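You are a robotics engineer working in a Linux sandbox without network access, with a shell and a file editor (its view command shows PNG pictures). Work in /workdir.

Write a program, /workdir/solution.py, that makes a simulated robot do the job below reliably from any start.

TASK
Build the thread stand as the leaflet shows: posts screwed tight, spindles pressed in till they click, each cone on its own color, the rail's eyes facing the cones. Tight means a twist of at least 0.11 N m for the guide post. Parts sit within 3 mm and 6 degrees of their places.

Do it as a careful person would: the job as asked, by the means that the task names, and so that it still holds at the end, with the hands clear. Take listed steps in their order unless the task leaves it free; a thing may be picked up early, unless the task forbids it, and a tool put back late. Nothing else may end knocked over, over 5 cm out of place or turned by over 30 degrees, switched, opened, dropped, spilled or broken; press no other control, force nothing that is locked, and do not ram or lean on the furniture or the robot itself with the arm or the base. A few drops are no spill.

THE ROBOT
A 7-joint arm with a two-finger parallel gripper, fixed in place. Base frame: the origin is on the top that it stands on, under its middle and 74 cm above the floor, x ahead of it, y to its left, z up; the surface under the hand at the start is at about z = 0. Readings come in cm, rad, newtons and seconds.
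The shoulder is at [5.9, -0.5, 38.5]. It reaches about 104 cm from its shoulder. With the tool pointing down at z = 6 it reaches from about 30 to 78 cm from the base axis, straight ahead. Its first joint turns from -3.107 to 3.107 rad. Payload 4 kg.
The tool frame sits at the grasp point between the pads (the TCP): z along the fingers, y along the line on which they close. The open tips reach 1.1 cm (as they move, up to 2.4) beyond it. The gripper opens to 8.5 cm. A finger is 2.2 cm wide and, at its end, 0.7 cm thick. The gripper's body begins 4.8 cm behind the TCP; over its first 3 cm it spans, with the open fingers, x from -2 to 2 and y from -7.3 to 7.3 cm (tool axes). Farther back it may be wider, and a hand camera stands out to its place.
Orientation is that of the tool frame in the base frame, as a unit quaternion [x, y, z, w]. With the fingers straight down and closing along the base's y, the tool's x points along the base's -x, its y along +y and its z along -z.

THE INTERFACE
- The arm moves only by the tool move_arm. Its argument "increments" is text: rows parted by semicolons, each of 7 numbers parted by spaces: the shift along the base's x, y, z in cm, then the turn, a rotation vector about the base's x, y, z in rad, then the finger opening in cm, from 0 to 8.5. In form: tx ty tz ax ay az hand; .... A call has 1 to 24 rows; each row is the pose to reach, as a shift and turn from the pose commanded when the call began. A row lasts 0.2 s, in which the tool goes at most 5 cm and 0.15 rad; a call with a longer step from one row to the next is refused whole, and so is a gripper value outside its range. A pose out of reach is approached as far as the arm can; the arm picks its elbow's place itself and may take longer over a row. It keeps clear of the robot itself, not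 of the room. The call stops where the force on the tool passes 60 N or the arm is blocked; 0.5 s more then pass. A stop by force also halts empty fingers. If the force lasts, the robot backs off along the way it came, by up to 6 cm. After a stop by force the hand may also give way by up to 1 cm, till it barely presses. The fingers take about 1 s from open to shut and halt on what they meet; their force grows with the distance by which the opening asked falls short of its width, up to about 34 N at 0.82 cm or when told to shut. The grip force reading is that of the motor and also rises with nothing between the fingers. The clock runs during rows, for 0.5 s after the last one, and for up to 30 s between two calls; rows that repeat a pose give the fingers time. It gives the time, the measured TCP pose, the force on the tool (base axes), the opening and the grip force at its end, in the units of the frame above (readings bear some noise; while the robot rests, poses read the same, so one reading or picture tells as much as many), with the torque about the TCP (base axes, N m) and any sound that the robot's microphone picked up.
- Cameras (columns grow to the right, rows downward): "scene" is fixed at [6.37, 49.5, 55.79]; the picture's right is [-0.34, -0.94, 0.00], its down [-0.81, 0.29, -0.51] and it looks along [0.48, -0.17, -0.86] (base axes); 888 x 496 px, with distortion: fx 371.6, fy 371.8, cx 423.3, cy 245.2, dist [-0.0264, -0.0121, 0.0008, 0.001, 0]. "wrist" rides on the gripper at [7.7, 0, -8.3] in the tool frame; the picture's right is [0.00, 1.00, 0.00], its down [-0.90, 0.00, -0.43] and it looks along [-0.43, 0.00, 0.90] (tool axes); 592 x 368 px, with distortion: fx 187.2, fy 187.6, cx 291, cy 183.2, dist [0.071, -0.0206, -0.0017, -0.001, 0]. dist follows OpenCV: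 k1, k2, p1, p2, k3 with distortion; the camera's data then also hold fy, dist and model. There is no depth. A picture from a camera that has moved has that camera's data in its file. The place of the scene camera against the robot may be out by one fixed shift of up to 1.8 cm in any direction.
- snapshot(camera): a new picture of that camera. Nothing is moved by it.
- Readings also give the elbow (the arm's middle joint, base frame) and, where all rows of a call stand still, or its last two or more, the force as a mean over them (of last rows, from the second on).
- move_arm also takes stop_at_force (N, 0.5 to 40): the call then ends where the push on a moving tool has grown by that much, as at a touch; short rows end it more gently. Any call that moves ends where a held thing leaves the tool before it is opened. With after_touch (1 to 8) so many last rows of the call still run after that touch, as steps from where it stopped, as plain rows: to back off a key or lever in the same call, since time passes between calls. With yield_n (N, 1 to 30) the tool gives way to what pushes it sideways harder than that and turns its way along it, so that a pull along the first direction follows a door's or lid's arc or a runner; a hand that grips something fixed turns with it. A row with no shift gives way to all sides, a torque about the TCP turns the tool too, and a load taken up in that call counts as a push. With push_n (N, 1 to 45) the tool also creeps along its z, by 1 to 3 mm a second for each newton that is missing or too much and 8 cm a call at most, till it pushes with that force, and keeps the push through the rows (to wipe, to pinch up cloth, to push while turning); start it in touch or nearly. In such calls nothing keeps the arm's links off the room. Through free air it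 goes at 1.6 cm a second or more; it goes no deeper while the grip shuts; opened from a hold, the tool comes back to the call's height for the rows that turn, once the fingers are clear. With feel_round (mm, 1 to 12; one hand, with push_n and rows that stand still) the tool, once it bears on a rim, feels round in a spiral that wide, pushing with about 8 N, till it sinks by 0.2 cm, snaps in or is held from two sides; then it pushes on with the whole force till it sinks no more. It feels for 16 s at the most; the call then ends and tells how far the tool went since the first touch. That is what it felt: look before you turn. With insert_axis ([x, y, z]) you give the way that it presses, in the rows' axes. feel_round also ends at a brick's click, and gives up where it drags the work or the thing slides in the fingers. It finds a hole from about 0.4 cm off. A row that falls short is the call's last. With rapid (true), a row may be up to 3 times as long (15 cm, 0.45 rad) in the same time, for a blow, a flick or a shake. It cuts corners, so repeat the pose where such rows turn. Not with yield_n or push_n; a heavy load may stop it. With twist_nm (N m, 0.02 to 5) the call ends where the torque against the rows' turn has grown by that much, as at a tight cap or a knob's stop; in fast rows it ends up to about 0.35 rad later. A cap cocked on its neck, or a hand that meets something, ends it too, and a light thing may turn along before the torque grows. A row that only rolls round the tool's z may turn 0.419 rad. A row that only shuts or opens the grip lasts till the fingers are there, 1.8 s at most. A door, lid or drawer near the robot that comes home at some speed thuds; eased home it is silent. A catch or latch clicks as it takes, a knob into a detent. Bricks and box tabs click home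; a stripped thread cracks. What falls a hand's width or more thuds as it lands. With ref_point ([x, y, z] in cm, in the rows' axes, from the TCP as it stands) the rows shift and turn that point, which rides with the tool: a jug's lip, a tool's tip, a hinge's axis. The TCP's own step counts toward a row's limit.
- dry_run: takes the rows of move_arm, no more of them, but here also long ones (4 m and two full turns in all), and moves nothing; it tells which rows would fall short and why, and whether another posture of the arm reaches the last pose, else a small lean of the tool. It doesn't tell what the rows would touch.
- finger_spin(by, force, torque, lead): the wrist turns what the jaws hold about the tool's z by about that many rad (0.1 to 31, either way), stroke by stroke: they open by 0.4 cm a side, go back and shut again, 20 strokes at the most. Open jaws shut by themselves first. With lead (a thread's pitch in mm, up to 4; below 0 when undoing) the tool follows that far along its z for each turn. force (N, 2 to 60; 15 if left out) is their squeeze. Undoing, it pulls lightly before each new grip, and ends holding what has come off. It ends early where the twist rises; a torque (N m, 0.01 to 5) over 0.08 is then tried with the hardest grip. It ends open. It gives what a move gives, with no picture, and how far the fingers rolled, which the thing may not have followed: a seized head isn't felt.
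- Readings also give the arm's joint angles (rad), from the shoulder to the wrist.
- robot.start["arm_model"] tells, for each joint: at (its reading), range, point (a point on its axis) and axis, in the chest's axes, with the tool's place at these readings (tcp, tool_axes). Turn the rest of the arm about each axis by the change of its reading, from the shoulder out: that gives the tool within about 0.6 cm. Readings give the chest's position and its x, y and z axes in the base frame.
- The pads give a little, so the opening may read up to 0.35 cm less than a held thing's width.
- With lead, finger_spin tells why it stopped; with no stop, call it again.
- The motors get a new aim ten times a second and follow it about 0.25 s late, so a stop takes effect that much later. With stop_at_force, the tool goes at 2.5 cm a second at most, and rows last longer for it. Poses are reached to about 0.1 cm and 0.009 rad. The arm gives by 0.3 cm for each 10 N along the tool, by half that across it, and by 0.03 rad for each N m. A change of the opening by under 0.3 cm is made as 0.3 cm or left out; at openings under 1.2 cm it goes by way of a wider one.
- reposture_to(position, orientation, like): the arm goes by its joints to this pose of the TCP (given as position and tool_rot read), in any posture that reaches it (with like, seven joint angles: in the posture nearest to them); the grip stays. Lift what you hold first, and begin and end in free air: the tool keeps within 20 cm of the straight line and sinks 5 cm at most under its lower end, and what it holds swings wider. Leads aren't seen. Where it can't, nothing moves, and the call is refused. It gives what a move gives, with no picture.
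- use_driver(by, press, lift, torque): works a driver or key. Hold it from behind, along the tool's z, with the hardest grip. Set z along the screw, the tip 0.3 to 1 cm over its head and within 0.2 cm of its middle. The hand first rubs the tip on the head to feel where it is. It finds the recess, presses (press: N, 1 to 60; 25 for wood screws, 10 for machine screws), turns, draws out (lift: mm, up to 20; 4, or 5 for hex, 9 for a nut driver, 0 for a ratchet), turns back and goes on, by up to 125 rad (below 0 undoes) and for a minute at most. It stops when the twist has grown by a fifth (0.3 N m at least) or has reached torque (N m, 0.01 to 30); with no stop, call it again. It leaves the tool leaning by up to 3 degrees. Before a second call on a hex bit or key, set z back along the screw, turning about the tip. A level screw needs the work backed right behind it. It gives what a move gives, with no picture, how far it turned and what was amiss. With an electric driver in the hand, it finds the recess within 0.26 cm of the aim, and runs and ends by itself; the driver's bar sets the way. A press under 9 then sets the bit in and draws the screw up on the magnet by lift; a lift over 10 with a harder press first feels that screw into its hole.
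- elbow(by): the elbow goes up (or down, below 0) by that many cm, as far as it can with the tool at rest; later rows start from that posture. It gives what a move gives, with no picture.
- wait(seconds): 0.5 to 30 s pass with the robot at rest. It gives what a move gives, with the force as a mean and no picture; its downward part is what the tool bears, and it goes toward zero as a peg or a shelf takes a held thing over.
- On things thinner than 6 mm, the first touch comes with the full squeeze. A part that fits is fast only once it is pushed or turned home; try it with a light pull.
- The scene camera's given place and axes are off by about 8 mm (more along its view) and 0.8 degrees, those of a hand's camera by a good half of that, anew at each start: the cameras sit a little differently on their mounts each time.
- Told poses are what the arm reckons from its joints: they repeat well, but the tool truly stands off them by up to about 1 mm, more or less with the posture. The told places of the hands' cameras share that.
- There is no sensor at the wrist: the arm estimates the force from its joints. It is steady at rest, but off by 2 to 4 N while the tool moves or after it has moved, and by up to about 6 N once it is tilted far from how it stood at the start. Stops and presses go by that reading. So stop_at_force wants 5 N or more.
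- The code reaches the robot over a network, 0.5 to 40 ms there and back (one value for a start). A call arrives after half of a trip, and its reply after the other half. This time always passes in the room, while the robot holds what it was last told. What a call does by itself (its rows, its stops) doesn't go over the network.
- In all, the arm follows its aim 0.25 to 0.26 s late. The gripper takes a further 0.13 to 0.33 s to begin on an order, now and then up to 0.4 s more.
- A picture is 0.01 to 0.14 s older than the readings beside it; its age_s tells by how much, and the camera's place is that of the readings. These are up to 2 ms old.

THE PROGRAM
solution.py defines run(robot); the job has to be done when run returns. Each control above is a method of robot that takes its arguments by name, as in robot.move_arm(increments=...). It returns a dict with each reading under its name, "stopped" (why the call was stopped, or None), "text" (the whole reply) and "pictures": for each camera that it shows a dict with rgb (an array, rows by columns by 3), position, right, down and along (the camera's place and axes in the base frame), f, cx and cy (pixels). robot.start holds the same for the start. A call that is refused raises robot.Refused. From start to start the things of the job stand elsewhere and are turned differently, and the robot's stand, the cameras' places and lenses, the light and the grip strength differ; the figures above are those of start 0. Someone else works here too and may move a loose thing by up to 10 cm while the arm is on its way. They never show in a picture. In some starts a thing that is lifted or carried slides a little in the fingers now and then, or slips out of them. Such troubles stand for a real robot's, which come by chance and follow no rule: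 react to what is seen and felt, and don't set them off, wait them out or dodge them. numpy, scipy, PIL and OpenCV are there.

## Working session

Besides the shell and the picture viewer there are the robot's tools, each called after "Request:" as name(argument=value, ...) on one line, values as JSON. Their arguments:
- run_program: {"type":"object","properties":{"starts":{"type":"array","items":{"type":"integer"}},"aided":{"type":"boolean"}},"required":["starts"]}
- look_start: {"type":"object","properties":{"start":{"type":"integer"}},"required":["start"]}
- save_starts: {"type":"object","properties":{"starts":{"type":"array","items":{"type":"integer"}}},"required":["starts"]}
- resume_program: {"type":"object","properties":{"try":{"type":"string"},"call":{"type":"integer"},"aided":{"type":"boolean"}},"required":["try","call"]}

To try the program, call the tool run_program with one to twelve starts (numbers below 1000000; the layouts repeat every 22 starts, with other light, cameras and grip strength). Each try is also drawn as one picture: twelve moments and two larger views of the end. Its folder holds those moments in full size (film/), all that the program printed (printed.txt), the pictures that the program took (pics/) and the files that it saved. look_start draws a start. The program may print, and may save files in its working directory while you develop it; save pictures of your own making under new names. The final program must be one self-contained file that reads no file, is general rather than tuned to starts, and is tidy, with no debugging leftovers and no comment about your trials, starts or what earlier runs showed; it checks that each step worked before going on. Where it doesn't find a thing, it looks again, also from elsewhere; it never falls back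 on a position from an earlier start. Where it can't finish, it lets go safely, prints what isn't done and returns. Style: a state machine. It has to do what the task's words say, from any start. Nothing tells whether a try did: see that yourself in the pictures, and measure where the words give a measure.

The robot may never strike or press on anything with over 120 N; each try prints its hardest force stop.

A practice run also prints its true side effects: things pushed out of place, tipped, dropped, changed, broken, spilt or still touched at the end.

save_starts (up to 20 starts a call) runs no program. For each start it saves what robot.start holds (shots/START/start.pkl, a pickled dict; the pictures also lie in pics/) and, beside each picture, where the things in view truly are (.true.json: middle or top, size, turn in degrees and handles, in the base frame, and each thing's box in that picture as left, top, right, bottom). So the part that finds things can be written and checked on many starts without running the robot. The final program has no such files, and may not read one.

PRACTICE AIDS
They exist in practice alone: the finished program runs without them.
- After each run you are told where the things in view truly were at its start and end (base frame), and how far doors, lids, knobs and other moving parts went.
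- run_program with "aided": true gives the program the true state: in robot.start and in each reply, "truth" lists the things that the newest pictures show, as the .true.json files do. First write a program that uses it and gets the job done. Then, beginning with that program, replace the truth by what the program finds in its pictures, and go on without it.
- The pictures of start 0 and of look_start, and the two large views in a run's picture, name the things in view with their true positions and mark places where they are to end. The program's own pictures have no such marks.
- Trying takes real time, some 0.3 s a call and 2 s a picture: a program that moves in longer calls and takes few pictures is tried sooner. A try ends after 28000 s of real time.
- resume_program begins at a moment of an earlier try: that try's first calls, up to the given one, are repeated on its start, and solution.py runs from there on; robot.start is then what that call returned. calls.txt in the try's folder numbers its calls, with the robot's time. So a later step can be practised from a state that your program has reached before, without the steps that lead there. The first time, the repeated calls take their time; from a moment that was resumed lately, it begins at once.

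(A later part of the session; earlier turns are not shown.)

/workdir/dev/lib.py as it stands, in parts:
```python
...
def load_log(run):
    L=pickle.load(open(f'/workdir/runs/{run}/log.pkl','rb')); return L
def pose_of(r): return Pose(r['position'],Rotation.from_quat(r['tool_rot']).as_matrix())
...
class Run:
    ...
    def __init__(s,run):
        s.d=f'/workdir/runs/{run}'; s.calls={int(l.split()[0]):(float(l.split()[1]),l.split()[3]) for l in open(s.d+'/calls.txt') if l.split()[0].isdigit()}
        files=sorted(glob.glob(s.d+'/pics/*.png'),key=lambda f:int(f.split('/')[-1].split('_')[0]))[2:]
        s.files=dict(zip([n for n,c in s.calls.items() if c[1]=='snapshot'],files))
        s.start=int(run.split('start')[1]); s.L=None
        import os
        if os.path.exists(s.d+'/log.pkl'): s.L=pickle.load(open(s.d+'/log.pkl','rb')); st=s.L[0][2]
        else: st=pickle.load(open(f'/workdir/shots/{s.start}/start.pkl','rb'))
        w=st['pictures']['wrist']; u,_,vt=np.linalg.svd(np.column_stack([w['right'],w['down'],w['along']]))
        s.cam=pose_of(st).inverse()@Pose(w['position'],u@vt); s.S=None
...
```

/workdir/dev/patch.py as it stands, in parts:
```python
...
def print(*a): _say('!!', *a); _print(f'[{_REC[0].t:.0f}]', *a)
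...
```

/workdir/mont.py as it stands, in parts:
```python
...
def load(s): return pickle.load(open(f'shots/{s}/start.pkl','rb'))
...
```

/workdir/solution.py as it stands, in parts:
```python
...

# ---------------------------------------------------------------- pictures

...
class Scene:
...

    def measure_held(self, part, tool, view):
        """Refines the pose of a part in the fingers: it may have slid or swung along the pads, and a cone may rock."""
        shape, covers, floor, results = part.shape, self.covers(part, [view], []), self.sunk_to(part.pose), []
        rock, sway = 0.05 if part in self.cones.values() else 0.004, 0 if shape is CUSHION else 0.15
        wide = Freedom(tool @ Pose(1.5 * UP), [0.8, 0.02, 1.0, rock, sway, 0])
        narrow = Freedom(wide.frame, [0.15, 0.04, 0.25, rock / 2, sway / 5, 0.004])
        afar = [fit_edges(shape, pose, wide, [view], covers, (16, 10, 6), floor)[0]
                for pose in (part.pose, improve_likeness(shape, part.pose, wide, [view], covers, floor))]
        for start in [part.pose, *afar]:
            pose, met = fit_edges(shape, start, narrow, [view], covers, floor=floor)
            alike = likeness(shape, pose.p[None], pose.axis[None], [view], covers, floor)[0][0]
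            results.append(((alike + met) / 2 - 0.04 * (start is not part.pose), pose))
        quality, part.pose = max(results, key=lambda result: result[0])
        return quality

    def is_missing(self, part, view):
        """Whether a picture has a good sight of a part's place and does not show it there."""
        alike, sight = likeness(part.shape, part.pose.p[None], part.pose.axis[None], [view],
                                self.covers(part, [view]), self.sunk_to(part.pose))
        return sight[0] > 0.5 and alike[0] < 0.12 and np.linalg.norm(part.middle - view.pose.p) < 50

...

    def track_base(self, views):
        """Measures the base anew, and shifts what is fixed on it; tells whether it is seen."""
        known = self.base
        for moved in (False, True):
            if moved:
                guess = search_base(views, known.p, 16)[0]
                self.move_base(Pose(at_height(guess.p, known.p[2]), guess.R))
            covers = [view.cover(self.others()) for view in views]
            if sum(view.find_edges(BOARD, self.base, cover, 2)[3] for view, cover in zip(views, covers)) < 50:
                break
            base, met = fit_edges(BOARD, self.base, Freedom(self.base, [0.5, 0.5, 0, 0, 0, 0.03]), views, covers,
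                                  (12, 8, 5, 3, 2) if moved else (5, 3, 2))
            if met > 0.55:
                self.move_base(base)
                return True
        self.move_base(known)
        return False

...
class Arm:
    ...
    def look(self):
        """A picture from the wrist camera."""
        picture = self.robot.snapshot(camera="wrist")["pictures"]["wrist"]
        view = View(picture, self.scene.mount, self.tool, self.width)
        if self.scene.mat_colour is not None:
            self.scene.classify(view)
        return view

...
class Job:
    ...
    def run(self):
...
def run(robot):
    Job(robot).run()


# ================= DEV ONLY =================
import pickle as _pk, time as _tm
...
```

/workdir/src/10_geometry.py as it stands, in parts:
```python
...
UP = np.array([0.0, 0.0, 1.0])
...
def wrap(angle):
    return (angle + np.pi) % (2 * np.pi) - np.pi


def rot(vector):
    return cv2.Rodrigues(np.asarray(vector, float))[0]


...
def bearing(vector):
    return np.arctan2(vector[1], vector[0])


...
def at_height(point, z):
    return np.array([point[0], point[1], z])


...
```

```bash
cd /workdir; f(){ n=$(grep -n "t=$2 " runs/018_start$1/trace.txt | head -1 | cut -d: -f1); tail -n +$n runs/018_start$1/trace.txt | grep -v "^== choose\|^== accept\|^   base" | sed 's/ q=\[.*//' | cut -c1-190 | head -$3; }; f 15 212 42; echo ......; f 15 558 200 | awk '!/dry/ || c++<4'
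```

```text
== verify #61 t=212 guide post
   measure #61 guide post q=0.79 at [49.64 26.11 11.9 ] err [ 0.14 -0.09 -0.  ] tilt 0.4/0
   seated True off [0.09 0.02]
== make_plan #61 t=212 guide post
   plan roll -47 tilt 1 hold [ 0.   0.  12.8] -> seated True [38.75 43.29  4.28] roll -38 tilt 0
== approach #61 t=212 guide post
   measure #65 guide post q=0.79 at [69.84 20.02  9.3 ] err [ 0.24 -0.18  0.  ] tilt 0.8/0
== grip #65 t=218 guide post
   #67 move_a {'stop_a': 12} [69.77, 20.1, 14.09] F [0.2, -0.4, 0.3] w 3.64   
== carry #68 t=224 guide post
   #71 move_a {} [63.62, 24.64, 24.79] F [0.2, 0.3, 0.1] w 0.0 stopped in row 7: the held thing left the tool; the commande thud 
!! carry: the guide post slipped out of the fingers
== recover #71 t=226 guide post
== let_down #71 t=226 guide post
== inspect #73 t=228 guide post
   measure #82 guide post q=-0.05 at [63.27 25.22 11.24] err [-4.13  2.92  1.94] tilt 1.9/0
   search guide post True at [67.59 22.18  9.27] err [ 0.19 -0.12 -0.03] tilt 0.3/0
== make_plan #82 t=234 guide post
   plan roll -35 tilt 0 hold [ 0.   0.  12.8] -> seated True [38.79 43.38  4.28] roll -38 tilt 0
== approach #82 t=234 guide post
   measure #86 guide post q=0.65 at [67.59 22.19  9.3 ] err [ 0.19 -0.11 -0.  ] tilt 0.2/0
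== grip #86 t=238 guide post
   #88 move_a {'stop_a': 12} [67.57, 22.2, 14.09] F [-0.8, -0.6, 1.5] w 3.64   
== carry #89 t=244 guide post
== align #92 t=250 guide post
   held #93 q=0.64 slid [-1.04  0.09  1.09] [ 0.15  6.   -0.05] at [37.74 43.04 13.77] err [-0.76 -0.36 -1.13] tilt 5.9/1
!! the guide post has slid in the fingers, or the base has moved
== carry #93 t=250 guide post
== align #96 t=252 guide post
   held #97 q=0.71 slid [ 0.52  0.04 -0.55] [ 0.19 -2.96 -0.01] at [39.29 43.52 15.36] err [-0.31 -0.28 -0.54] tilt 3.0/6
== sink #99 t=253 guide post
   #100 move_a {'stop_a': 9} [39.0, 43.58, 16.99] F [0.4, 0.7, -0.1] w 1.78 stopped in row 11: the force on the tool changed by as much   
   sunk -> release h=-0.19 off [0.18 0.58]
== release #100 t=256 guide post
== verify #103 t=259 guide post
   measure #103 guide post q=0.78 at [38.76 43.38 12.3 ] err [ 0.16 -0.12 -0.  ] tilt 0.3/0
   seated True off [-0.    0.02]
== make_plan #103 t=259 guide post
   plan roll -38 tilt 0 hold [ 0.   0.  12.8] None
== approach #103 t=259 guide post
   measure #107 guide post q=0.77 at [38.75 43.35 12.29] err [ 0.15 -0.15 -0.01] tilt 0.1/0
== grip #107 t=263 guide post
......
== make_plan #232 t=558 pincushion
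   plan roll 37 tilt 0 hold [0.   0.   3.25] -> seated True [41.13 51.91  3.88] roll 34 tilt 0
== approach #232 t=558 pincushion
   measure #236 pincushion q=0.00 at [13.5  63.54  3.35] err [-0.2   7.34 -0.05] tilt 0.0/0
!! the pincushion is not where it was
== inspect #236 t=565 pincushion
   measure #245 pincushion q=0.00 at [13.65 63.26  3.35] err [-0.05  7.06 -0.05] tilt 0.0/0
   search pincushion True at [13.82 56.12  3.35] err [ 0.12 -0.08 -0.05] tilt 0.0/0
   #246 elbow {'by': 15} [20.3, 54.74, 14.14] F [0.8, -1.1, 1.8] w 8.5   
== make_plan #246 t=574 pincushion
   plan roll 38 tilt 0 hold [0.   0.   3.25] -> seated True [41.13 51.91  3.88] roll 34 tilt 0
== approach #246 t=574 pincushion
   measure #250 pincushion q=0.81 at [13.94 56.15  3.36] err [ 0.24 -0.05 -0.04] tilt 0.0/0
== grip #250 t=578 pincushion
   #252 move_a {'stop_a': 12} [13.88, 56.07, 4.53] F [0.2, 0.3, 0.2] w 6.23   
== carry #253 t=584 pincushion
== align #256 t=588 pincushion
   held #257 q=0.70 slid [ 0.11  0.1  -0.1 ] [ 0.01 -0.   -0.  ] at [41.14 51.95  8.6 ] err [ 0.14 -0.05  0.1 ] tilt 0.2/0
== sink #258 t=590 pincushion
   #259 move_a {'stop_a': 9} [41.0, 51.79, 7.17] F [0.9, 0.8, 1.8] w 4.3 stopped in row 10: the force on the tool changed by as much   
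   sunk -> release h=0.14 off [0.03 0.05]
== release #259 t=592 pincushion
== verify #262 t=595 pincushion
   measure #262 pincushion q=0.66 at [41.18 51.84  5.95] err [ 0.28 -0.16 -0.05] tilt 0.0/0
   seated True off [-0.07  0.01]
== inspect #262 t=595 rail
   measure #271 rail q=0.95 at [49.7  61.52  1.92] err [ 0.2  -0.08 -0.08] tilt 90.2/0 yaw 134.0/-46.0
== make_plan #271 t=600 rail
   plan roll 82 tilt 9 hold [0.   2.19 7.9 ] -> seated False [29.91 48.85  1.95] roll 64 tilt 0
== approach #271 t=600 rail
   measure #275 rail q=0.84 at [49.73 61.49  1.91] err [ 0.23 -0.11 -0.09] tilt 89.8/0 yaw 134.2/-46.0
== grip #275 t=604 rail
   #277 move_a {'stop_a': 12} [52.74, 59.23, 4.01] F [-0.6, 0.0, 0.7] w 4.17   
== carry #278 t=610 rail
== put_down #281 t=615 rail
   held #282 q=0.73 slid [ 0.03  0.07 -0.34] [ 0.    1.36 -0.08] at [20.96 56.35  4.12] err [ 0.26 -0.05  0.12] tilt 88.5/10 yaw 135.0/-45.0
   #284 move_a {'stop_a': 7} [24.26, 54.44, 4.16] F [-1.2, -0.1, 0.8] w 2.45 stopped in row 9: the force on the tool changed by as much a  
== inspect #286 t=621 rail
   measure #295 rail q=0.90 at [20.9  56.27  1.97] err [ 0.2  -0.03 -0.03] tilt 90.4/0 yaw 135.1/-45.0
== make_plan #295 t=626 rail
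   plan roll 64 tilt 4 hold [0.   2.02 7.9 ] -> seated True [38.05 44.53 18.99] roll -104 tilt 0
== approach #295 t=626 rail
   measure #299 rail q=0.93 at [20.93 56.33  1.99] err [ 0.23  0.03 -0.01] tilt 90.1/0 yaw 135.1/-45.0
== grip #299 t=630 rail
   #301 move_a {'stop_a': 12} [24.41, 54.52, 3.95] F [0.8, -0.3, 0.4] w 4.23   
== carry #302 t=636 rail
   #304 dry would fall short: row 23, 24 (row 23: joint 6, 7 at its end (1 is at the shoulder); short by 0.1 cm and 0.646 rad; another posture of the arm reaches the last p
   #305 dry would fall short: row 19, 20, 21, 22, 23, 24 (row 19: joint 7 at its end (1 is at the shoulder); short by 0.0 cm and 0.314 rad; another posture of the arm reach
   #306 dry would fall short: row 23, 24 (row 23: joint 6, 7 at its end (1 is at the shoulder); short by 0.0 cm and 0.681 rad; another posture of the arm reaches the last p
   #307 dry would fall short: row 23, 24 (row 23: joint 6, 7 at its end (1 is at the shoulder); short by 0.1 cm and 0.576 rad; another posture of the arm reaches the last p
!! carry: there is no free way for the hand
== recover #327 t=637 rail
== carry #327 t=637 rail
== put_down #329 t=639 rail
   held #330 q=0.88 slid [0.04 0.05 0.19] [-0.01 -0.94 -0.03] at [20.83 56.55  3.66] err [ 0.23 -0.05 -0.14] tilt 91.1/0 yaw 119.8/-60.0
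   #332 move_a {'stop_a': 7} [23.66, 53.83, 4.01] F [-0.4, 0.7, 1.1] w 2.45 stopped in row 10: the force on the tool changed by as much   
== inspect #334 t=645 rail
   measure #343 rail q=0.96 at [20.86 56.52  1.94] err [ 0.26 -0.08 -0.06] tilt 90.4/0 yaw 120.2/-60.0
== make_plan #343 t=650 rail
   plan roll 49 tilt 2 hold [0.   1.94 7.9 ] -> seated True [38.05 44.53 18.99] roll -104 tilt 0
== approach #343 t=650 rail
   measure #347 rail q=0.93 at [20.85 56.5   1.96] err [ 0.25 -0.1  -0.04] tilt 90.1/0 yaw 120.2/-60.0
== grip #347 t=654 rail
   #349 move_a {'stop_a': 12} [23.63, 53.81, 3.8] F [0.2, 1.0, -0.1] w 4.23   
== carry #350 t=658 rail
== align #354 t=669 rail
   held #355 q=0.85 slid [0.21 0.01 0.15] [-0.01 -0.97  0.04] at [45.22 35.01 22.2 ] err [ 0.12 -0.09 -0.1 ] tilt 90.6/2 yaw -57.8/122.0
== mount_rail #355 t=669 rail
== find_pins #355 t=669 rail
   measure #357 guide post q=-0.05 at [49.76 26.4  11.28] err [ 0.26  0.2  -0.62] tilt 22.6/0
   #359 move_a {'stop_a': 6} [42.07, 38.13, 21.05] F [-1.4, 0.0, 0.8] w 2.42 stopped in row 10: the force on the tool changed by as much   
   held #360 q=0.84 slid [ 0.02  0.   -0.02] [-0.    0.07 -0.02] at [45.06 35.35 19.01] err [ 0.16 -0.05 -0.09] tilt 90.5/2 yaw -57.8/122.0
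== release #360 t=674 rail
== verify #363 t=677 rail
   measure #363 rail q=0.76 at [45.05 35.31 19.04] err [ 0.15 -0.09 -0.06] tilt 90.2/0 yaw -57.9/122.0
   seated False off [-0.04 -0.07]
   measure #368 rail q=0.80 at [45.07 35.32 19.03] err [ 0.17 -0.08 -0.07] tilt 90.1/0 yaw -58.0/122.0
   seated True off [0.02 0.04]
== check_all #368 t=680 rail
   measure #376 guide post q=-0.05 at [50.68 26.84 10.26] err [ 1.18  0.64 -1.64] tilt 38.3/0
   measure #376 guide post q=0.58 at [49.68 26.18 10.32] err [ 0.18 -0.02 -1.58] tilt 38.1/0
   missing guide post at [50.72 26.84 10.19] err [ 1.22  0.64 -1.71] tilt 38.1/0
   seated False off [ 0.04 -1.24]
== verify #376 t=684 guide post
   measure #380 guide post q=-0.05 at [50.72 26.84 10.19] err [ 1.22  0.64 -1.71] tilt 38.1/0
   measure #380 guide post q=0.31 at [51.44 27.75 10.67] err [ 1.94  1.55 -1.23] tilt 40.9/0
   seated None off [ 0.07 -1.23]
   measure #384 guide post q=-0.05 at [50.84 26.79 10.64] err [ 1.34  0.59 -1.26] tilt 38.4/0
   measure #384 guide post q=0.69 at [49.59 26.3  10.13] err [ 0.09  0.1  -1.77] tilt 38.1/0
   seated True off [0.21 0.  ]
== check_all #384 t=688 guide post
   measure #392 guide post q=0.34 at [49.6  26.36 10.39] err [ 0.1   0.16 -1.51] tilt 38.1/0
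   measure #392 guide post q=0.45 at [49.76 26.02 10.03] err [ 0.26 -0.18 -1.87] tilt 38.1/0
   seated None off [0.21 0.  ]
   measure #392 guide post q=-0.05 at [37.56 44.16 10.15] err [-1.04  0.66 -1.75] tilt 38.1/0
   measure #392 guide post q=-0.05 at [38.82 43.39 10.19] err [ 0.22 -0.11 -1.71] tilt 38.1/0
   seated None off [1.6  0.69]
   measure #392 pink cone q=0.43 at [55.07 31.4   8.13] err [ 0.67 -0.2  -0.47] tilt 38.2/0
   seated False off [-0.39 -0.35]
   measure #392 yellow cone q=0.51 at [50.07 38.52  8.64] err [0.17 0.02 0.04] tilt 38.2/0
   seated False off [0.09 0.06]
   measure #392 blue cone q=0.34 at [44.84 45.5   7.6 ] err [-0.66 -0.1  -1.  ] tilt 38.1/0
   measure #392 blue cone q=0.63 at [45.43 45.75  8.31] err [-0.07  0.15 -0.29] tilt 38.1/0
   seated False off [0.47 0.12]
   measure #392 pincushion q=0.51 at [40.16 51.92  5.28] err [-0.74 -0.08 -0.72] tilt 37.4/0
   seated False off [0.56 0.78]
   measure #392 rail q=0.88 at [45.01 35.38 18.88] err [ 0.11 -0.02 -0.22] tilt 90.0/0 yaw -57.8/122.0
   seated True off [0.14 0.05]
== finish #392 t=693 rail
!! The thread stand is built.
```

```bash
cd /workdir; cat > dev/kin.py <<'E'
import numpy as np, cv2
from scipy.spatial.transform import Rotation as _R
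class Kin:
    def __init__(s,start):
        m=start['arm_model']; c=np.array(start['chest position'])
        s.q0=np.array(m['at']); s.P=np.array(m['point'])+c; s.A=np.array(m['axis']); s.A/=np.linalg.norm(s.A,axis=1)[:,None]; s.lim=np.array(m['range'])
        s.tcp=np.array(m['tcp'])+c; s.R=np.array(m['tool_axes']).T
    def fk(s,q):
        R=np.eye(3); t=np.zeros(3); P=[];A=[]
        for p,a,d in zip(s.P,s.A,q-s.q0):
            P.append(R@p+t); A.append(R@a); r=cv2.Rodrigues(a*d)[0]; t=t+R@(p-r@p); R=R@r
        x=R@s.tcp+t; P=np.array(P); A=np.array(A)
        return x,R@s.R,np.vstack([np.cross(A,x-P).T/100,A.T]),P
    def track(s,q,p,R,k=0,its=4,damp=1e-4):
        for _ in range(its):
            x,Q,J,P=s.fk(q); e=np.r_[(p-x)/100,cv2.Rodrigues(R@Q.T)[0].ravel()]
            d=J.T@np.linalg.solve(J@J.T+damp*np.eye(6),e); d*=min(1,.3/np.abs(d).max())
            q=np.clip(q+d,s.lim[:,0],s.lim[:,1])
        return q,np.linalg.norm(e[:3])*100,np.linalg.norm(e[3:])
E
cat > /tmp/k1.py <<'E'
exec(open('/workdir/dev/lib.py').read()); from kin import Kin
def nominal(tool,sh):
    span=tool.p-30.95*tool.axis-sh; d=np.linalg.norm(span)
    dip=np.arccos(min((31.4**2+d*d-42.1**2)/(2*31.4*d),1))-np.arcsin(span[2]/d)
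    x,y,z=tool.R.T@rot(bearing(span)*UP)@rot([0,dip,0]); h=np.array([0,-z[2],z[1]])
    return np.array([-np.arctan2(z[1],-z[2]),np.arccos(z[0]),np.arctan2(h@x,-h@y)])
for st in (1,15,11,5):
    L=load_log(f'018_start{st}'); K=Kin(L[0][2]); last=L[0][2]; sh=at_height(K.P[0],K.P[1][2]); E=[];N=[]
    for i,(name,kw,r) in enumerate(L[1:],1):
        if not(isinstance(r,dict) and 'joint angles' in r): continue
        if name=='move_arm' and not r['stopped']:
            rows=np.array([x.split() for x in kw['increments'].split(';')],float); a=pose_of(last); q=np.array(last['joint angles']); q0=q
            for row in rows: q,_,_=K.track(q,a.p+row[:3],rot(row[3:6])@a.R)
            if np.abs(np.array(r['joint angles'])-q0).max()>.5: E.append(np.r_[i,q-r['joint angles']])
        N.append(np.r_[i,r['joint angles'],nominal(pose_of(r),sh)])
        last=r
    E=np.array(E); N=np.array(N); print(st,'pinv err median',np.median(np.abs(E[:,1:]),0),'max',np.abs(E[:,1:]).max(0))
    ok=np.abs(N[:,3])<.12; print('  nominal err when q3~0',np.abs(wrap(N[ok,5:8]-N[ok,8:])).max(0), ' all',np.percentile(np.abs(wrap(N[:,5:8]-N[:,8:])),[50,90,100],axis=0).ravel())
    if st==15: print(N[(N[:,0]>262)&(N[:,0]<360)].round(2))
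E
python3 /tmp/k1.py
```

```text
1 pinv err median [0.006 0.002 0.013 0.004 0.013 0.004 0.008] max [0.19  0.031 0.312 0.024 0.821 0.171 0.689]
  nominal err when q3~0 [0.15  0.067 0.113]  all [0.417 0.036 0.225 0.686 0.092 0.411 1.358 0.314 1.012]
15 pinv err median [0.003 0.003 0.007 0.004 0.004 0.006 0.002] max [0.095 0.013 0.141 0.015 0.09  0.095 0.051]
  nominal err when q3~0 [0.135 0.043 0.087]  all [0.221 0.017 0.127 0.707 0.128 0.481 1.533 0.46  1.255]
[[264.     1.25   1.1    0.62   1.13  -0.63   1.09   0.97  -0.     0.98   0.6 ]
 [266.     0.99   1.16   0.54   0.76  -0.71   1.22   1.18  -0.19   1.13   0.98]
 [270.     0.61   1.34   0.22   0.59  -0.87   1.34   1.84  -0.66   1.29   1.78]
 [272.     0.61   1.34   0.22   0.59  -0.87   1.34   1.84  -0.66   1.29   1.78]
 [274.     1.04   1.31   0.52   0.64  -0.53   1.12   1.61   0.02   1.08   1.42]
 [276.     1.05   1.31   0.54   0.66  -0.56   1.11   1.63   0.02   1.05   1.42]
 [277.     1.03   1.4    0.52   0.58  -0.56   1.07   1.61   0.02   1.03   1.42]
 [278.     1.03   1.4    0.52   0.57  -0.56   1.08   1.6    0.02   1.04   1.42]
 [279.     1.03   1.36   0.52   0.58  -0.54   1.11   1.6    0.03   1.07   1.42]
 [281.     1.5    1.08   0.5    1.37  -0.6    0.85   1.53  -0.01   0.76   1.12]
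 [283.     1.52   1.09   0.51   1.36  -0.58   0.86   1.51   0.02   0.77   1.08]
 [284.     1.51   1.12   0.5    1.35  -0.59   0.84   1.51   0.03   0.75   1.08]
 [285.     1.51   1.12   0.5    1.35  -0.59   0.84   1.51   0.03   0.75   1.08]
 [286.     1.52   1.06   0.51   1.36  -0.56   0.88   1.49   0.03   0.8    1.08]
 [288.     1.52   1.06   0.51   1.36  -0.56   0.88   1.49   0.03   0.8    1.08]
 [290.     1.3    0.86   0.37   1.43  -0.61   0.96   1.8   -0.27   0.87   1.55]
 [294.     0.89   1.19   0.13   0.92  -0.67   1.42   2.29  -0.56   1.39   2.24]
 [296.     0.89   1.19   0.13   0.92  -0.67   1.42   2.29  -0.56   1.38   2.24]
 [298.     1.49   1.06   0.52   1.28  -0.56   1.     1.49  -0.02   0.92   1.14]
 [300.     1.48   1.06   0.51   1.28  -0.56   1.     1.5   -0.03   0.91   1.14]
 [301.     1.46   1.14   0.47   1.29  -0.58   0.91   1.51  -0.04   0.82   1.15]
 [302.     1.46   1.13   0.47   1.29  -0.58   0.91   1.51  -0.04   0.82   1.15]
 [303.     1.48   1.06   0.5    1.3   -0.56   0.98   1.49  -0.03   0.89   1.14]
 [329.     1.51   1.1    0.53   1.35  -0.65   0.93   1.3   -0.05   0.81   0.89]
 [331.     1.49   1.08   0.52   1.37  -0.66   0.9    1.33  -0.08   0.79   0.93]
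 [332.     1.48   1.12   0.5    1.36  -0.67   0.88   1.33  -0.07   0.76   0.92]
 [333.     1.48   1.12   0.5    1.36  -0.67   0.88   1.33  -0.07   0.76   0.92]
 [334.     1.49   1.08   0.51   1.36  -0.64   0.92   1.31  -0.07   0.8    0.92]
 [336.     1.48   1.07   0.51   1.37  -0.65   0.91   1.32  -0.08   0.79   0.93]
 [338.     1.4    0.79   0.45   1.62  -0.72   0.79   1.52  -0.28   0.67   1.17]
 [342.     0.68   0.86  -0.18   1.9   -1.19   0.51   2.4   -1.31   0.63   2.47]
 [344.     0.68   0.86  -0.18   1.9   -1.19   0.51   2.4   -1.31   0.63   2.47]
 [346.     1.5    1.02   0.48   1.38  -0.55   0.9    1.25  -0.02   0.82   0.87]
 [348.     1.5    1.02   0.48   1.38  -0.56   0.9    1.25  -0.03   0.81   0.87]
 [349.     1.49   1.11   0.46   1.38  -0.6    0.82   1.28  -0.03   0.73   0.88]
 [350.     1.48   1.1    0.46   1.38  -0.6    0.82   1.28  -0.04   0.72   0.88]
 [351.     1.49   1.06   0.46   1.39  -0.58   0.84   1.27  -0.03   0.75   0.88]
 [353.     1.55   0.82   0.95   1.48  -0.7    1.2    0.06  -0.01   1.01  -0.48]
 [354.     1.44   0.97   1.28   1.5   -0.93   1.37  -1.11   0.01   1.02  -1.82]
 [356.     1.36   1.     1.24   1.37  -0.94   1.41  -1.15   0.01   1.08  -1.81]
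 [358.     1.44   0.98   1.26   1.51  -0.94   1.35  -1.1    0.01   0.99  -1.83]
 [359.     1.44   1.01   1.24   1.53  -0.96   1.31  -1.09   0.01   0.94  -1.83]]
11 pinv err median [0.004 0.001 0.009 0.004 0.007 0.002 0.004] max [0.019 0.008 0.044 0.014 0.042 0.015 0.01 ]
  nominal err when q3~0 [0.125 0.014 0.1  ]  all [0.262 0.013 0.119 0.502 0.075 0.33  2.622 0.411 2.552]
5 pinv err median [0.005 0.002 0.009 0.003 0.008 0.004 0.005] max [0.166 0.122 0.489 0.025 0.448 0.115 0.199]
  nominal err when q3~0 [2.932 0.457 2.919]  all [0.348 0.029 0.209 0.942 0.212 0.728 3.056 1.92  3.03 ]/workdir/dev/kin.py:17: RuntimeWarning: divide by zero encountered in scalar divide
  d=J.T@np.linalg.solve(J@J.T+damp*np.eye(6),e); d*=min(1,.3/np.abs(d).max())
```

```bash
cd /workdir; f(){ n=$(grep -n "t=$2 " runs/018_start$1/trace.txt | head -1 | cut -d: -f1); tail -n +$n runs/018_start$1/trace.txt | grep -v "^== choose\|^== accept\|^   base" | sed 's/ q=\[.*//' | cut -c1-170 | head -$3; }; f 17 537 130 | tail -n +4
```

```text
   #197 elbow {'by': 15} [42.23, 41.31, 15.32] F [1.2, 0.6, -1.0] w 5.83   
== inspect #197 t=539 pincushion
   measure #206 pincushion q=0.43 at [14.4  80.7   2.19] err [-0.1   0.1  -0.01] tilt 90.4/90 yaw 137.0/-133.0
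   search pincushion True at [14.4  80.7   2.19] err [-0.1   0.1  -0.01] tilt 90.4/90 yaw 136.9/-133.0
== make_plan #206 t=546 pincushion
   plan roll 62 tilt 28 hold [0.28 1.03 0.71] -> seated False [16.21 57.33  3.49] roll 84 tilt 28
== approach #206 t=546 pincushion
   measure #210 pincushion q=0.33 at [14.43 80.7   2.19] err [-0.07  0.1  -0.01] tilt 90.0/90 yaw 136.7/-133.0
!! the pincushion is not where it was
== inspect #210 t=555 pincushion
   measure #219 pincushion q=0.43 at [14.4 80.7  2.2] err [-0.1  0.1  0. ] tilt 90.3/90 yaw 137.1/-133.0
   search pincushion True at [14.4 80.7  2.2] err [-0.1  0.1  0. ] tilt 90.3/90 yaw 137.1/-133.0
== make_plan #219 t=561 pincushion
   plan roll 62 tilt 28 hold [0.27 1.02 0.71] -> seated False [16.21 57.33  3.49] roll 84 tilt 28
== approach #219 t=561 pincushion
   measure #223 pincushion q=0.00 at [14.4  80.65  2.2 ] err [-0.1   0.05  0.  ] tilt 90.0/90 yaw 138.3/-133.0
!! the pincushion is not where it was
== inspect #223 t=570 pincushion
   measure #232 pincushion q=0.43 at [14.43 80.7   2.17] err [-0.07  0.1  -0.03] tilt 90.3/90 yaw 137.4/-133.0
   search pincushion True at [14.43 80.7   2.17] err [-0.07  0.1  -0.03] tilt 90.3/90 yaw 137.4/-133.0
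== make_plan #232 t=576 pincushion
   plan roll 46 tilt 30 hold [0.75 1.29 1.6 ] -> seated False [16.21 57.33  3.49] roll 61 tilt 30
== approach #232 t=576 pincushion
   measure #236 pincushion q=0.47 at [14.42 80.68  2.18] err [-0.08  0.08 -0.02] tilt 90.1/90 yaw 136.5/-133.0
== grip #236 t=585 pincushion
   #238 move_a {'stop_a': 12} [14.21, 79.82, 3.43] F [0.6, -0.4, 2.4] w 6.25   
== carry #239 t=591 pincushion
== put_down #242 t=595 pincushion
   held #243 q=0.76 slid [ 0.07  0.01 -0.01] [ 0.   -0.   -0.01] at [14.3  58.3   5.27] err [ 0.    0.1  -0.13] tilt 90.3/91 yaw 150.0/-120.0
   #245 move_a {'stop_a': 7} [14.36, 57.31, 4.68] F [0.0, 0.9, 2.0] w 4.32 stopped in row 10: the force on the tool changed by as much   
== inspect #247 t=601 pincushion
   measure #256 pincushion q=0.70 at [14.24 58.36  3.48] err [-0.16  0.06 -0.02] tilt 90.2/90 yaw 150.3/-120.0
== make_plan #256 t=607 pincushion
   plan roll 40 tilt 50 hold [0.24 0.9  3.23] -> seated True [33.42 45.63  3.89] roll -66 tilt 42
== approach #256 t=607 pincushion
   measure #260 pincushion q=0.61 at [14.04 58.46  3.53] err [-0.36  0.16  0.03] tilt 90.0/90 yaw 150.9/-120.0
== grip #260 t=614 pincushion
   #262 move_a {'stop_a': 12} [12.92, 58.86, 4.45] F [-1.8, -0.3, 0.4] w 6.25   
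== carry #263 t=619 pincushion
== align #267 t=632 pincushion
   held #268 q=0.64 slid [-0.06  0.   -0.08] [-0.    0.   -0.01] at [33.36 45.62  8.59] err [-0.14 -0.08  0.49] tilt 0.3/0
== sink #269 t=633 pincushion
   #270 move_a {'stop_a': 9} [32.58, 45.39, 8.26] F [-0.4, -0.3, 1.6] w 4.32 stopped in row 4: the force on the tool changed by as much a  
   #271 move_a {'push_n': 12, 'feel_r': 3} [32.52, 45.32, 7.61] F [-1.1, -0.5, 2.4] w 4.32 stopped in row 2: it sank and bears again, or is held from t  
   held #272 q=0.56 slid [-0.08 -0.03  0.3 ] [0.   0.   0.01] at [33.47 45.58  6.17] err [-0.13 -0.02  0.17] tilt 0.8/1
   sunk -> release h=0.23 off [-0.07 -0.01]
== release #272 t=637 pincushion
== verify #275 t=640 pincushion
   measure #275 pincushion q=0.63 at [33.5  45.58  6.01] err [-0.1  -0.02  0.01] tilt 0.0/0
   seated True off [-0.07 -0.02]
== inspect #275 t=640 rail
   measure #284 rail q=0.96 at [61.26 49.34  1.91] err [-0.04  0.04 -0.09] tilt 90.0/0 yaw -29.9/150.0
== make_plan #284 t=648 rail
   plan roll -76 tilt 1 hold [0.   1.93 6.1 ] -> seated True [33.78 37.7  19.04] roll -79 tilt 0
== approach #284 t=648 rail
   measure #288 rail q=0.90 at [61.25 49.34  1.93] err [-0.05  0.04 -0.07] tilt 89.9/0 yaw -29.9/150.0
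== grip #288 t=652 rail
   #290 move_a {'stop_a': 12} [55.96, 51.14, 3.8] F [0.6, 0.2, -0.7] w 4.16   
== carry #291 t=658 rail
   #294 move_a {} [55.89, 51.1, 14.1] F [-0.3, 1.3, -0.3] w 0.0 stopped in row 4: the held thing left the tool; the commande  
!! carry: the rail slipped out of the fingers
== recover #294 t=660 rail
== let_down #294 t=660 rail
== inspect #296 t=662 rail
   measure #305 rail q=0.96 at [61.04 49.73  1.94] err [-0.06  0.03 -0.06] tilt 90.1/0 yaw -33.1/147.0
== make_plan #305 t=667 rail
   plan roll -78 tilt 1 hold [0.   1.92 7.9 ] -> seated True [33.77 37.68 19.04] roll -77 tilt 0
== approach #305 t=667 rail
   measure #309 rail q=0.92 at [61.03 49.75  1.95] err [-0.07  0.05 -0.05] tilt 90.0/0 yaw -33.1/147.0
== grip #309 t=672 rail
   #311 move_a {'stop_a': 12} [57.38, 50.87, 3.9] F [0.6, 0.6, -0.5] w 4.25   
== carry #312 t=677 rail
== align #315 t=682 rail
   held #316 q=0.85 slid [ 0.09 -0.01  0.07] [-0.   -0.55 -0.04] at [44.15 32.18 22.3 ] err [-0.05  0.08 -0.1 ] tilt 90.5/1 yaw -32.4/148.0
== mount_rail #316 t=682 rail
== find_pins #316 t=682 rail
   measure #318 guide post q=0.00 at [52.19 26.12 11.9 ] err [-0.11  0.12  0.  ] tilt 0.1/0
   #320 move_a {'stop_a': 6} [40.38, 33.53, 20.98] F [0.1, 0.5, 1.0] w 2.39 stopped in row 11: the force on the tool changed by as much   
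   held #321 q=0.81 slid [-0.02  0.05 -0.01] [ 0.   -0.    0.04] at [44.11 32.37 19.  ] err [-0.09 -0.03 -0.1 ] tilt 90.5/1 yaw -32.3/148.0
== release #321 t=688 rail
== verify #324 t=691 rail
   measure #324 rail q=0.79 at [44.14 32.36 19.  ] err [-0.06 -0.04 -0.1 ] tilt 90.5/0 yaw -32.4/148.0
   seated True off [ 0.01 -0.06]
== check_all #324 t=691 rail
   measure #333 guide post q=0.59 at [52.22 26.1  11.63] err [-0.08  0.1  -0.27] tilt 16.2/0
   seated False off [ 0.03 -0.54]
   measure #333 guide post q=0.54 at [34.99 36.72 10.96] err [-0.01 -0.18 -0.94] tilt 17.2/0
   seated True off [-0.08  0.39]
   measure #333 pink cone q=0.65 at [54.52 32.86  8.62] err [ 0.02 -0.04  0.02] tilt 17.2/0
   seated False off [-0.3  -0.17]
   measure #333 yellow cone q=0.66 at [47.38 37.53  8.81] err [-0.02  0.03  0.21] tilt 17.2/0
   seated True off [0.06 0.  ]
   measure #333 blue cone q=0.76 at [40.24 41.91  8.82] err [-0.16  0.01  0.22] tilt 17.3/0
   seated False off [0.26 0.4 ]
   measure #333 pincushion q=0.72 at [33.57 45.62  6.47] err [-0.03  0.02  0.47] tilt 17.2/0
   seated False off [-0.04  0.58]
   measure #333 rail q=0.86 at [44.21 32.27 19.2 ] err [ 0.01 -0.13  0.1 ] tilt 90.3/0 yaw -32.5/148.0
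   seated True off [-0.03 -0.13]
== finish #333 t=696 rail
!! The thread stand is built.
```

```bash
cd /workdir; for s in 0 1 2 5 6 11 15 17; do echo "-- $s"; grep "held #" runs/018_start$s/trace.txt | cut -c4-150; done | grep -v "q=0.[789].* slid \[ *-*0\.[01]* *-*0\.[01]* " | head -70; grep -h "finger" runs/018_start*/trace.txt | cut -c1-170 | awk '{print $(NF)}' | tr '\n' ' '
```

```text
-- 0
held #54 q=0.79 slid [-0.03 -0.11  0.1 ] [-0.13  0.25 -0.  ] at [26.89 53.6  14.71] err [-0.21 -0.1  -0.09] tilt 0.2/0
held #73 q=0.76 slid [-0.07  0.03  0.07] [ 0.03 -0.63 -0.  ] at [43.29 41.51 14.76] err [-0.21 -0.09 -0.04] tilt 0.8/1
held #113 q=0.65 slid [ 0.09 -0.1   0.09] [0.01 0.1  0.  ] at [24.26 46.87  9.64] err [-0.14 -0.03 -0.06] tilt 0.0/0
held #135 q=0.53 slid [0.02 0.02 0.07] [-0.   -0.54 -0.  ] at [31.07 41.9   9.66] err [-0.13  0.   -0.04] tilt 0.5/0
held #164 q=0.90 slid [ 0.08 -0.05  0.02] [ 0.    0.04 -0.11] at [42.45 59.72  3.77] err [-0.15 -0.08 -0.13] tilt 93.6/93 yaw -120.2/150.0
held #189 q=0.78 slid [ 0.14  0.14 -0.38] [-0.07  0.03  0.16] at [37.86 36.73  9.88] err [ 0.06 -0.37  0.18] tilt 0.3/0
held #193 q=0.66 slid [-0.21 -0.06  0.08] [ 0.04 -1.44 -0.13] at [37.7  37.13  8.08] err [-0.   -0.17 -0.02] tilt 1.8/1
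held #195 q=0.74 slid [ 0.02 -0.01 -0.05] [ 0.01  0.42 -0.04] at [37.65 36.75  9.04] err [ 0.05 -0.15  0.04] tilt 1.1/1
held #247 q=0.78 slid [0.06 0.1  0.11] [ 0.   -0.01 -0.  ] at [31.11 41.81 17.17] err [-0.09 -0.09 -0.03] tilt 0.2/0
held #265 q=0.82 slid [0.07 0.06 0.07] [ 0.11 -0.11  0.  ] at [37.72 36.95 17.24] err [-0.18 -0.05 -0.06] tilt 0.2/0
held #282 q=0.72 slid [-0.07  0.06  0.21] [ 0.   -0.   -0.01] at [44.32 32.74  8.21] err [-0.18  0.04 -0.19] tilt 0.2/0
held #307 q=0.86 slid [ 0.18 -0.11  0.12] [-0.   -0.59  0.03] at [34.46 46.66 22.13] err [-0.24 -0.04 -0.17] tilt 89.5/2 yaw -36.3/-36.0
held #314 q=0.86 slid [-0.01 -0.03 -0.02] [-0.01  0.18  0.07] at [34.65 46.66 18.95] err [-0.25 -0.04 -0.15] tilt 89.7/1 yaw -36.5/-37.0
-- 1
held #53 q=0.82 slid [-0.03  0.02  0.22] [ 0.04 -0.55 -0.  ] at [43.75 27.72 14.56] err [-0.05 -0.08  0.06] tilt 0.6/1
held #71 q=0.76 slid [-0.13  0.08  0.11] [ 0.09 -0.63 -0.  ] at [29.24 42.04 14.82] err [ 0.04 -0.06  0.02] tilt 0.6/1
held #89 q=0.83 slid [-0.    0.05  0.  ] [-0.01  0.16 -0.  ] at [47.33 34.07  9.81] err [-0.07 -0.03  0.01] tilt 0.2/0
held #110 q=0.84 slid [0.02 0.07 0.01] [-0.02 -0.04 -0.  ] at [41.47 39.82  9.76] err [-0.03 -0.08 -0.04] tilt 0.0/0
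held #130 q=0.88 slid [0.02 0.05 0.1 ] [-0.02 -0.03  0.  ] at [35.7  45.6   9.69] err [-0.   -0.1  -0.01] tilt 0.0/0
held #161 q=0.59 slid [ 0.09  0.1  -0.02] [ 0.99 -1.76  0.04] at [22.05 61.8   5.43] err [-0.05 -0.1   0.13] tilt 95.9/94 yaw -29.6/-131.0
-- 2
held #54 q=0.74 slid [-0.11  0.03  0.  ] [-0.01 -0.14 -0.  ] at [54.27 23.28 14.86] err [-0.13 -0.12 -0.04] tilt 0.1/0
held #72 q=0.76 slid [-0.15  0.1   0.08] [ 0.18 -0.07 -0.01] at [39.97 37.83 14.67] err [-0.13 -0.17 -0.13] tilt 0.2/0
held #90 q=0.83 slid [0.03 0.1  0.1 ] [-0.01  0.32 -0.  ] at [57.98 29.52  9.63] err [-0.12 -0.18 -0.17] tilt 0.2/0
held #110 q=0.83 slid [-0.04  0.08  0.04] [-0.    0.03 -0.  ] at [52.15 35.51  9.73] err [-0.15 -0.19 -0.17] tilt 0.2/0
held #131 q=0.87 slid [-0.09  0.05  0.05] [ 0.01 -0.17  0.  ] at [46.45 41.21  9.63] err [-0.05 -0.09 -0.07] tilt 0.2/0
held #151 q=0.86 slid [0.02 0.08 0.03] [ 0.21  0.01 -0.  ] at [58.12 29.54 17.2 ] err [-0.08 -0.16 -0.1 ] tilt 0.4/0
held #168 q=0.78 slid [0.09 0.07 0.08] [ 0.66 -0.53 -0.02] at [52.32 35.42 17.2 ] err [-0.18 -0.18 -0.1 ] tilt 0.5/0
held #185 q=0.78 slid [ 0.16 -0.05  0.09] [-0.1  -0.47  0.01] at [46.37 41.24 17.21] err [-0.13 -0.06 -0.09] tilt 0.7/0
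-- 5
held #54 q=0.76 slid [-0.12  0.09  0.06] [ 0.04 -0.19  0.  ] at [46.82 30.11 14.83] err [0.12 0.11 0.03] tilt 0.3/0
held #94 q=0.49 slid [-0.08 -0.01  0.03] [ 0.15 -8.22  0.04] at [12.79 60.37  4.01] err [-0.11 -0.23 -0.79] tilt 97.8/75 yaw -2.2/-54.0
held #119 q=0.33 slid [ 0.02 -0.01  0.13] [0.02 0.42 0.08] at [32.61 44.93 14.79] err [0.11 0.03 0.19] tilt 0.4/180
held #166 q=0.69 slid [-0.01  0.06  3.57] [-0.1  -6.99  0.02] at [32.51 44.74 11.28] err [-0.19 -0.46 -3.12] tilt 6.8/176
held #170 q=0.67 slid [ 0.12 -0.03 -0.24] [ 0.22 -0.91  0.  ] at [32.57 44.92 15.14] err [-0.03 -0.08 -2.86] tilt 1.0/177
held #296 q=0.72 slid [-0.16  0.   -0.34] [ 0.38 -4.58  0.14] at [32.29 44.46 15.  ] err [-0.21 -0.34  0.1 ] tilt 4.9/1
held #378 q=0.81 slid [ 0.   -0.02 -0.03] [0.02 0.01 0.  ] at [50.15 36.6   9.85] err [ 0.15 -0.   -0.05] tilt 0.1/0
held #502 q=0.80 slid [0.04 0.   0.02] [ 0.    0.13 -0.  ] at [44.39 42.41  9.84] err [ 0.09  0.01 -0.06] tilt 0.3/0
-- 6
held #54 q=0.78 slid [-0.08  0.04 -0.06] [-0.11 -0.12 -0.  ] at [35.8  50.49 14.96] err [0.   0.09 0.06] tilt 0.2/0
held #72 q=0.81 slid [ 0.02 -0.08  0.12] [-0.06 -0.1   0.  ] at [51.02 37.29 14.76] err [ 0.02  0.09 -0.04] tilt 0.3/1
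held #90 q=0.79 slid [ 0.   -0.06 -0.  ] [ 0.04  0.24 -0.  ] at [32.6  44.    9.86] err [-0.    0.1  -0.04] tilt 0.3/0
held #109 q=0.72 slid [ 0.02 -0.06  0.05] [0.03 0.49 0.  ] at [38.81 38.68  9.79] err [ 0.01  0.08 -0.11] tilt 0.6/0
held #132 q=0.88 slid [-0.03 -0.06 -0.  ] [ 0.02 -0.5   0.  ] at [44.98 33.34  9.84] err [ 0.08  0.04 -0.06] tilt 0.5/0
held #155 q=0.87 slid [ 0.04 -0.04 -0.08] [ 0.11 -0.14  0.  ] at [32.71 44.06 17.46] err [0.11 0.06 0.06] tilt 0.3/0
held #171 q=0.81 slid [-0.03 -0.07 -0.06] [-0.04  0.    0.  ] at [38.78 38.62 17.46] err [0.08 0.02 0.06] tilt 0.3/0
held #187 q=0.84 slid [-0.04 -0.1   0.02] [-0.2  -0.28  0.  ] at [45.04 33.28 17.37] err [0.14 0.08 0.07] tilt 0.3/0
held #205 q=0.81 slid [-0.09 -0.07 -0.08] [-0.01 -0.    0.01] at [51.21 28.41  8.56] err [0.01 0.01 0.06] tilt 0.2/0
held #232 q=0.84 slid [-0.02 -0.1  -0.11] [-0.   -0.19 -0.05] at [42.82 43.17 22.48] err [ 0.02  0.07 -0.02] tilt 90.2/3 yaw -40.7/-41.0
held #237 q=0.81 slid [-0.06  0.01  0.02] [-0.   -0.1  -0.03] at [42.66 43.15 19.12] err [ 0.06  0.05 -0.08] tilt 90.2/2 yaw -41.1/-41.0
-- 11
held #54 q=0.62 slid [-0.07 -0.09 -0.  ] [-0.01 -0.15  0.  ] at [50.46 17.8  14.91] err [-0.14  0.    0.01] tilt 0.0/0
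held #72 q=0.80 slid [ 0.01 -0.09  0.03] [-0.06  0.1   0.  ] at [39.53 35.24 14.82] err [-0.17  0.04 -0.08] tilt 0.0/0
held #91 q=0.86 slid [ 0.   -0.09  0.02] [0.01 0.37 0.  ] at [55.29 23.36  9.81] err [-0.11  0.06 -0.09] tilt 0.3/0
held #113 q=0.87 slid [-0.02 -0.12 -0.05] [0.04 0.03 0.  ] at [50.99 30.29  9.83] err [-0.11  0.09  0.03] tilt 0.2/0
held #169 q=0.83 slid [-0.   -0.08 -0.05] [-0.32 -0.21  0.  ] at [55.52 23.17 17.46] err [-0.08  0.07  0.06] tilt 0.4/0
held #186 q=0.86 slid [ 0.11 -0.03 -0.07] [ 0.18  0.12 -0.  ] at [51.03 30.17 17.41] err [-0.07  0.07  0.01] tilt 0.2/0
held #213 q=0.87 slid [-0.25 -0.04  0.03] [-0.47  0.16  0.12] at [14.62 58.1   5.41] err [-0.08  0.1   0.01] tilt 94.2/94 yaw 0.0/-90.0
-- 15
held #54 q=0.77 slid [-0.13  0.12  0.15] [ 0.12  0.09 -0.  ] at [49.77 25.88 14.72] err [ 0.17 -0.22 -0.18] tilt 0.2/1
held #93 q=0.64 slid [-1.04  0.09  1.09] [ 0.15  6.   -0.05] at [37.74 43.04 13.77] err [-0.76 -0.36 -1.13] tilt 5.9/1
held #97 q=0.71 slid [ 0.52  0.04 -0.55] [ 0.19 -2.96 -0.01] at [39.29 43.52 15.36] err [-0.31 -0.28 -0.54] tilt 3.0/6
held #127 q=0.87 slid [-0.07  0.12  0.02] [-0.04  0.   -0.  ] at [54.49 31.38  9.84] err [ 0.19 -0.12 -0.06] tilt 0.2/0
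held #147 q=0.86 slid [-0.06  0.12 -0.05] [-0.03 -0.09  0.  ] at [50.22 38.27 10.04] err [ 0.12 -0.13 -0.06] tilt 0.1/0
held #168 q=0.90 slid [-0.02  0.14  0.02] [-0.06 -0.09 -0.  ] at [45.79 45.28  9.81] err [ 0.19 -0.12  0.01] tilt 0.3/0
held #188 q=0.84 slid [ 0.2   0.1  -0.04] [ 0.46  0.05 -0.  ] at [54.79 31.39 17.4 ] err [ 0.19 -0.11 -0.  ] tilt 0.6/0
held #205 q=0.79 slid [ 0.07  0.14 -0.02] [ 0.12  0.33 -0.  ] at [50.4  38.53 17.34] err [ 0.2  -0.07  0.04] tilt 0.4/0
held #221 q=0.81 slid [-0.01  0.04 -0.09] [ 0.48 -0.4  -0.01] at [45.86 45.34 17.39] err [ 0.26 -0.06 -0.01] tilt 1.0/0
held #224 q=0.57 slid [ 0.2  -0.03  0.63] [0.98 5.01 0.02] at [45.46 45.85  8.73] err [-0.14  0.15  0.13] tilt 4.5/0
16.581 8.29 15.359 9.634 fingers 16.93 8.308 15.359 9.652 16.755 8.5 15.533 8.849 16.93 8.5 fingers moved 15.359 9.634 16.755 8.5 15.533 9.652 fingers 16.581 8.308 15.533 9.652 16.755 8.308 fingers moved 16.232 8.779 fingers 16.581 8.308 15.184 9.652 
```

```bash
cd /workdir; cat > dev/replay.py <<'E'
"""python3 dev/replay.py run...: replays a try with its own program and saves each vision call's inputs as cases.pkl"""
import sys,pickle,glob,json,cv2,numpy as np,os
class End(BaseException): pass
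def replay(run):
    d=f'/workdir/runs/{run}'; src=open(d+'/solution.py').read().split('# ================= DEV ONLY')[0]; G={}; exec(compile(src,'sol','exec'),G); G['print']=lambda *a:None
    L=pickle.load(open(d+'/log.pkl','rb'))
    files=sorted(glob.glob(d+'/pics/*.png'),key=lambda f:int(f.split('/')[-1].split('_')[0]))[2:]
    files=dict(zip([i for i,l in enumerate(L) if l[0]=='snapshot'],files))
    class Rb:
        class Refused(Exception): pass
        start=L[0][2]; n=0
        def __getattr__(s,name):
            def call(**kw):
                s.n+=1
                if s.n>=len(L) or L[s.n][0]!=name: print('diverged',s.n); raise End
                r=L[s.n][2]
                if isinstance(r,str): raise s.Refused(r)
                if name=='snapshot': r=dict(r,pictures={k:dict(v,rgb=cv2.imread(files[s.n])[:,:,::-1],n=s.n) for k,v in r['pictures'].items()})
                return r
            return call
    rb=Rb(); V=G['View']; i0=V.__init__
    def init(s,p,*a): i0(s,p,*a); s.n=p['n']
    V.__init__=init; S=G['Scene']; cases=[]; depth=[0]; pp=lambda p:p and (p.p.copy(),p.R.copy())
    def state(s): return dict(mount=s.mount,mc=s.mat_colour,base=pp(s.base),mat=pp(s.mat),bank=s.bank and (s.bank.stations,s.bank.clear),holders=[(pp(h.pose),h.normals,h.offsets) for h in s.holders],parts=[(pp(p.pose),p.home,p.done) for p in s.parts])
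    def hook(name):
        f=getattr(S,name)
        def g(s,*a,**k):
            st=state(s) if not depth[0] else None; depth[0]+=1; r=f(s,*a,**k); depth[0]-=1
            if st:
                part=a[0] if name!='track_base' else None; vs=a[0] if name=='track_base' else a[2] if name=='measure_held' else a[1]; vs=vs if isinstance(vs,list) else [vs]
                cases.append(dict(kind=name,n=rb.n,state=st,part=part and s.parts.index(part),views=[v.n for v in vs],args=a[2:] if name in('measure','search') else (),kw=k,result=r,pose=pp(part.pose if part else s.base),caller=sys._getframe(1).f_code.co_name))
            return r
        setattr(S,name,g)
    for n in('measure','measure_held','search','is_missing','track_base'): hook(n)
    try: G['run'](rb)
    except End: pass
    pickle.dump(cases,open(d+'/cases.pkl','wb')); print(run,len(cases),'cases',rb.n,'/',len(L)-1)
for r in sys.argv[1:]: replay(r)
E
export OMP_NUM_THREADS=1; python3 dev/replay.py 018_start{0,1,2,6} & python3 dev/replay.py 018_start{5,11,15,17}; wait; python3 - <<'E'
import pickle
L=pickle.load(open('/workdir/runs/018_start5/log.pkl','rb'))
for t in L[107][2]['truth'][:8]: print(t)
print(L[326][2]['text'])
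E
```

```text
018_start0 217 cases 326 / 326
018_start1 260 cases 723 / 723
018_start2 224 cases 471 / 471
018_start6 140 cases 249 / 249
018_start5 902 cases 767 / 767
018_start11 236 cases 772 / 772
018_start15 233 cases 392 / 392
018_start17 180 cases 333 / 333
{'name': 'thread stand base', 'centre': [40.4, 43.0, 3.2], 'size': [33.0, 13.0, 3.8], 'yaw': 135.0, 'tilt': 0, 'foot_top_z': [1.3, 5.1]}
{'name': 'quilting cone', 'centre': [21.9, 84.9, 6.0], 'size': [5.4, 5.1, 9.4], 'yaw': -129.0, 'tilt': 0, 'foot_top_z': [1.3, 10.7]}
{'name': 'quilting cone', 'centre': [19.2, 48.0, 6.0], 'size': [5.4, 5.1, 9.4], 'yaw': 109.0, 'tilt': 0, 'foot_top_z': [1.3, 10.7]}
{'name': 'quilting cone', 'centre': [36.1, 72.3, 6.0], 'size': [5.4, 5.1, 9.4], 'yaw': -151.0, 'tilt': 0, 'foot_top_z': [1.3, 10.7]}
{'name': 'thread guide rail', 'centre': [51.8, 54.3, 2.0], 'size': [23.2, 4.5, 1.3], 'yaw': 135.0, 'tilt': 0, 'foot_top_z': [1.3, 2.6]}
{'name': 'round pincushion', 'centre': [44.6, 70.9, 3.4], 'size': [4.4, 4.4, 4.1], 'yaw': 144.0, 'tilt': 0, 'foot_top_z': [1.3, 5.4]}
{'name': 'cone spindle', 'centre': [65.4, 32.6, 5.6], 'size': [1.6, 1.6, 8.3], 'yaw': -45.0, 'tilt': 0, 'foot_top_z': [1.4, 9.7]}
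{'name': 'cone spindle', 'centre': [60.1, 27.3, 5.6], 'size': [1.6, 1.6, 8.3], 'yaw': -45.0, 'tilt': 0, 'foot_top_z': [1.4, 9.7]}
time_s: 622.9
position: [54.46, 32.67, 11.65]
tool_rot: [0.997, 0.072, 0.006, 0.001]
contact_force: [0.9, -2.4, 0.1]
wrist_torque: [0.35, -0.12, 0.04]
grip_width: 0.0
grip_force: 29.1
joint angles: [0.665, 0.949, 0.134, 1.33, -0.133, 0.862, -0.356]
elbow: [33.28, 20.7, 62.9]
joints allow a turn about the tool's z of: [3.316, -4.189]
chest position: [-0.0, -0.02, 38.48]
chest axes: [[1.0, -0.0002, 0.0], [0.0002, 1.0, 0.0], [0.0, 0.0, 1.0]]
stopped in row 5: the held thing left the tool; the commanded pose is now the measured one
```

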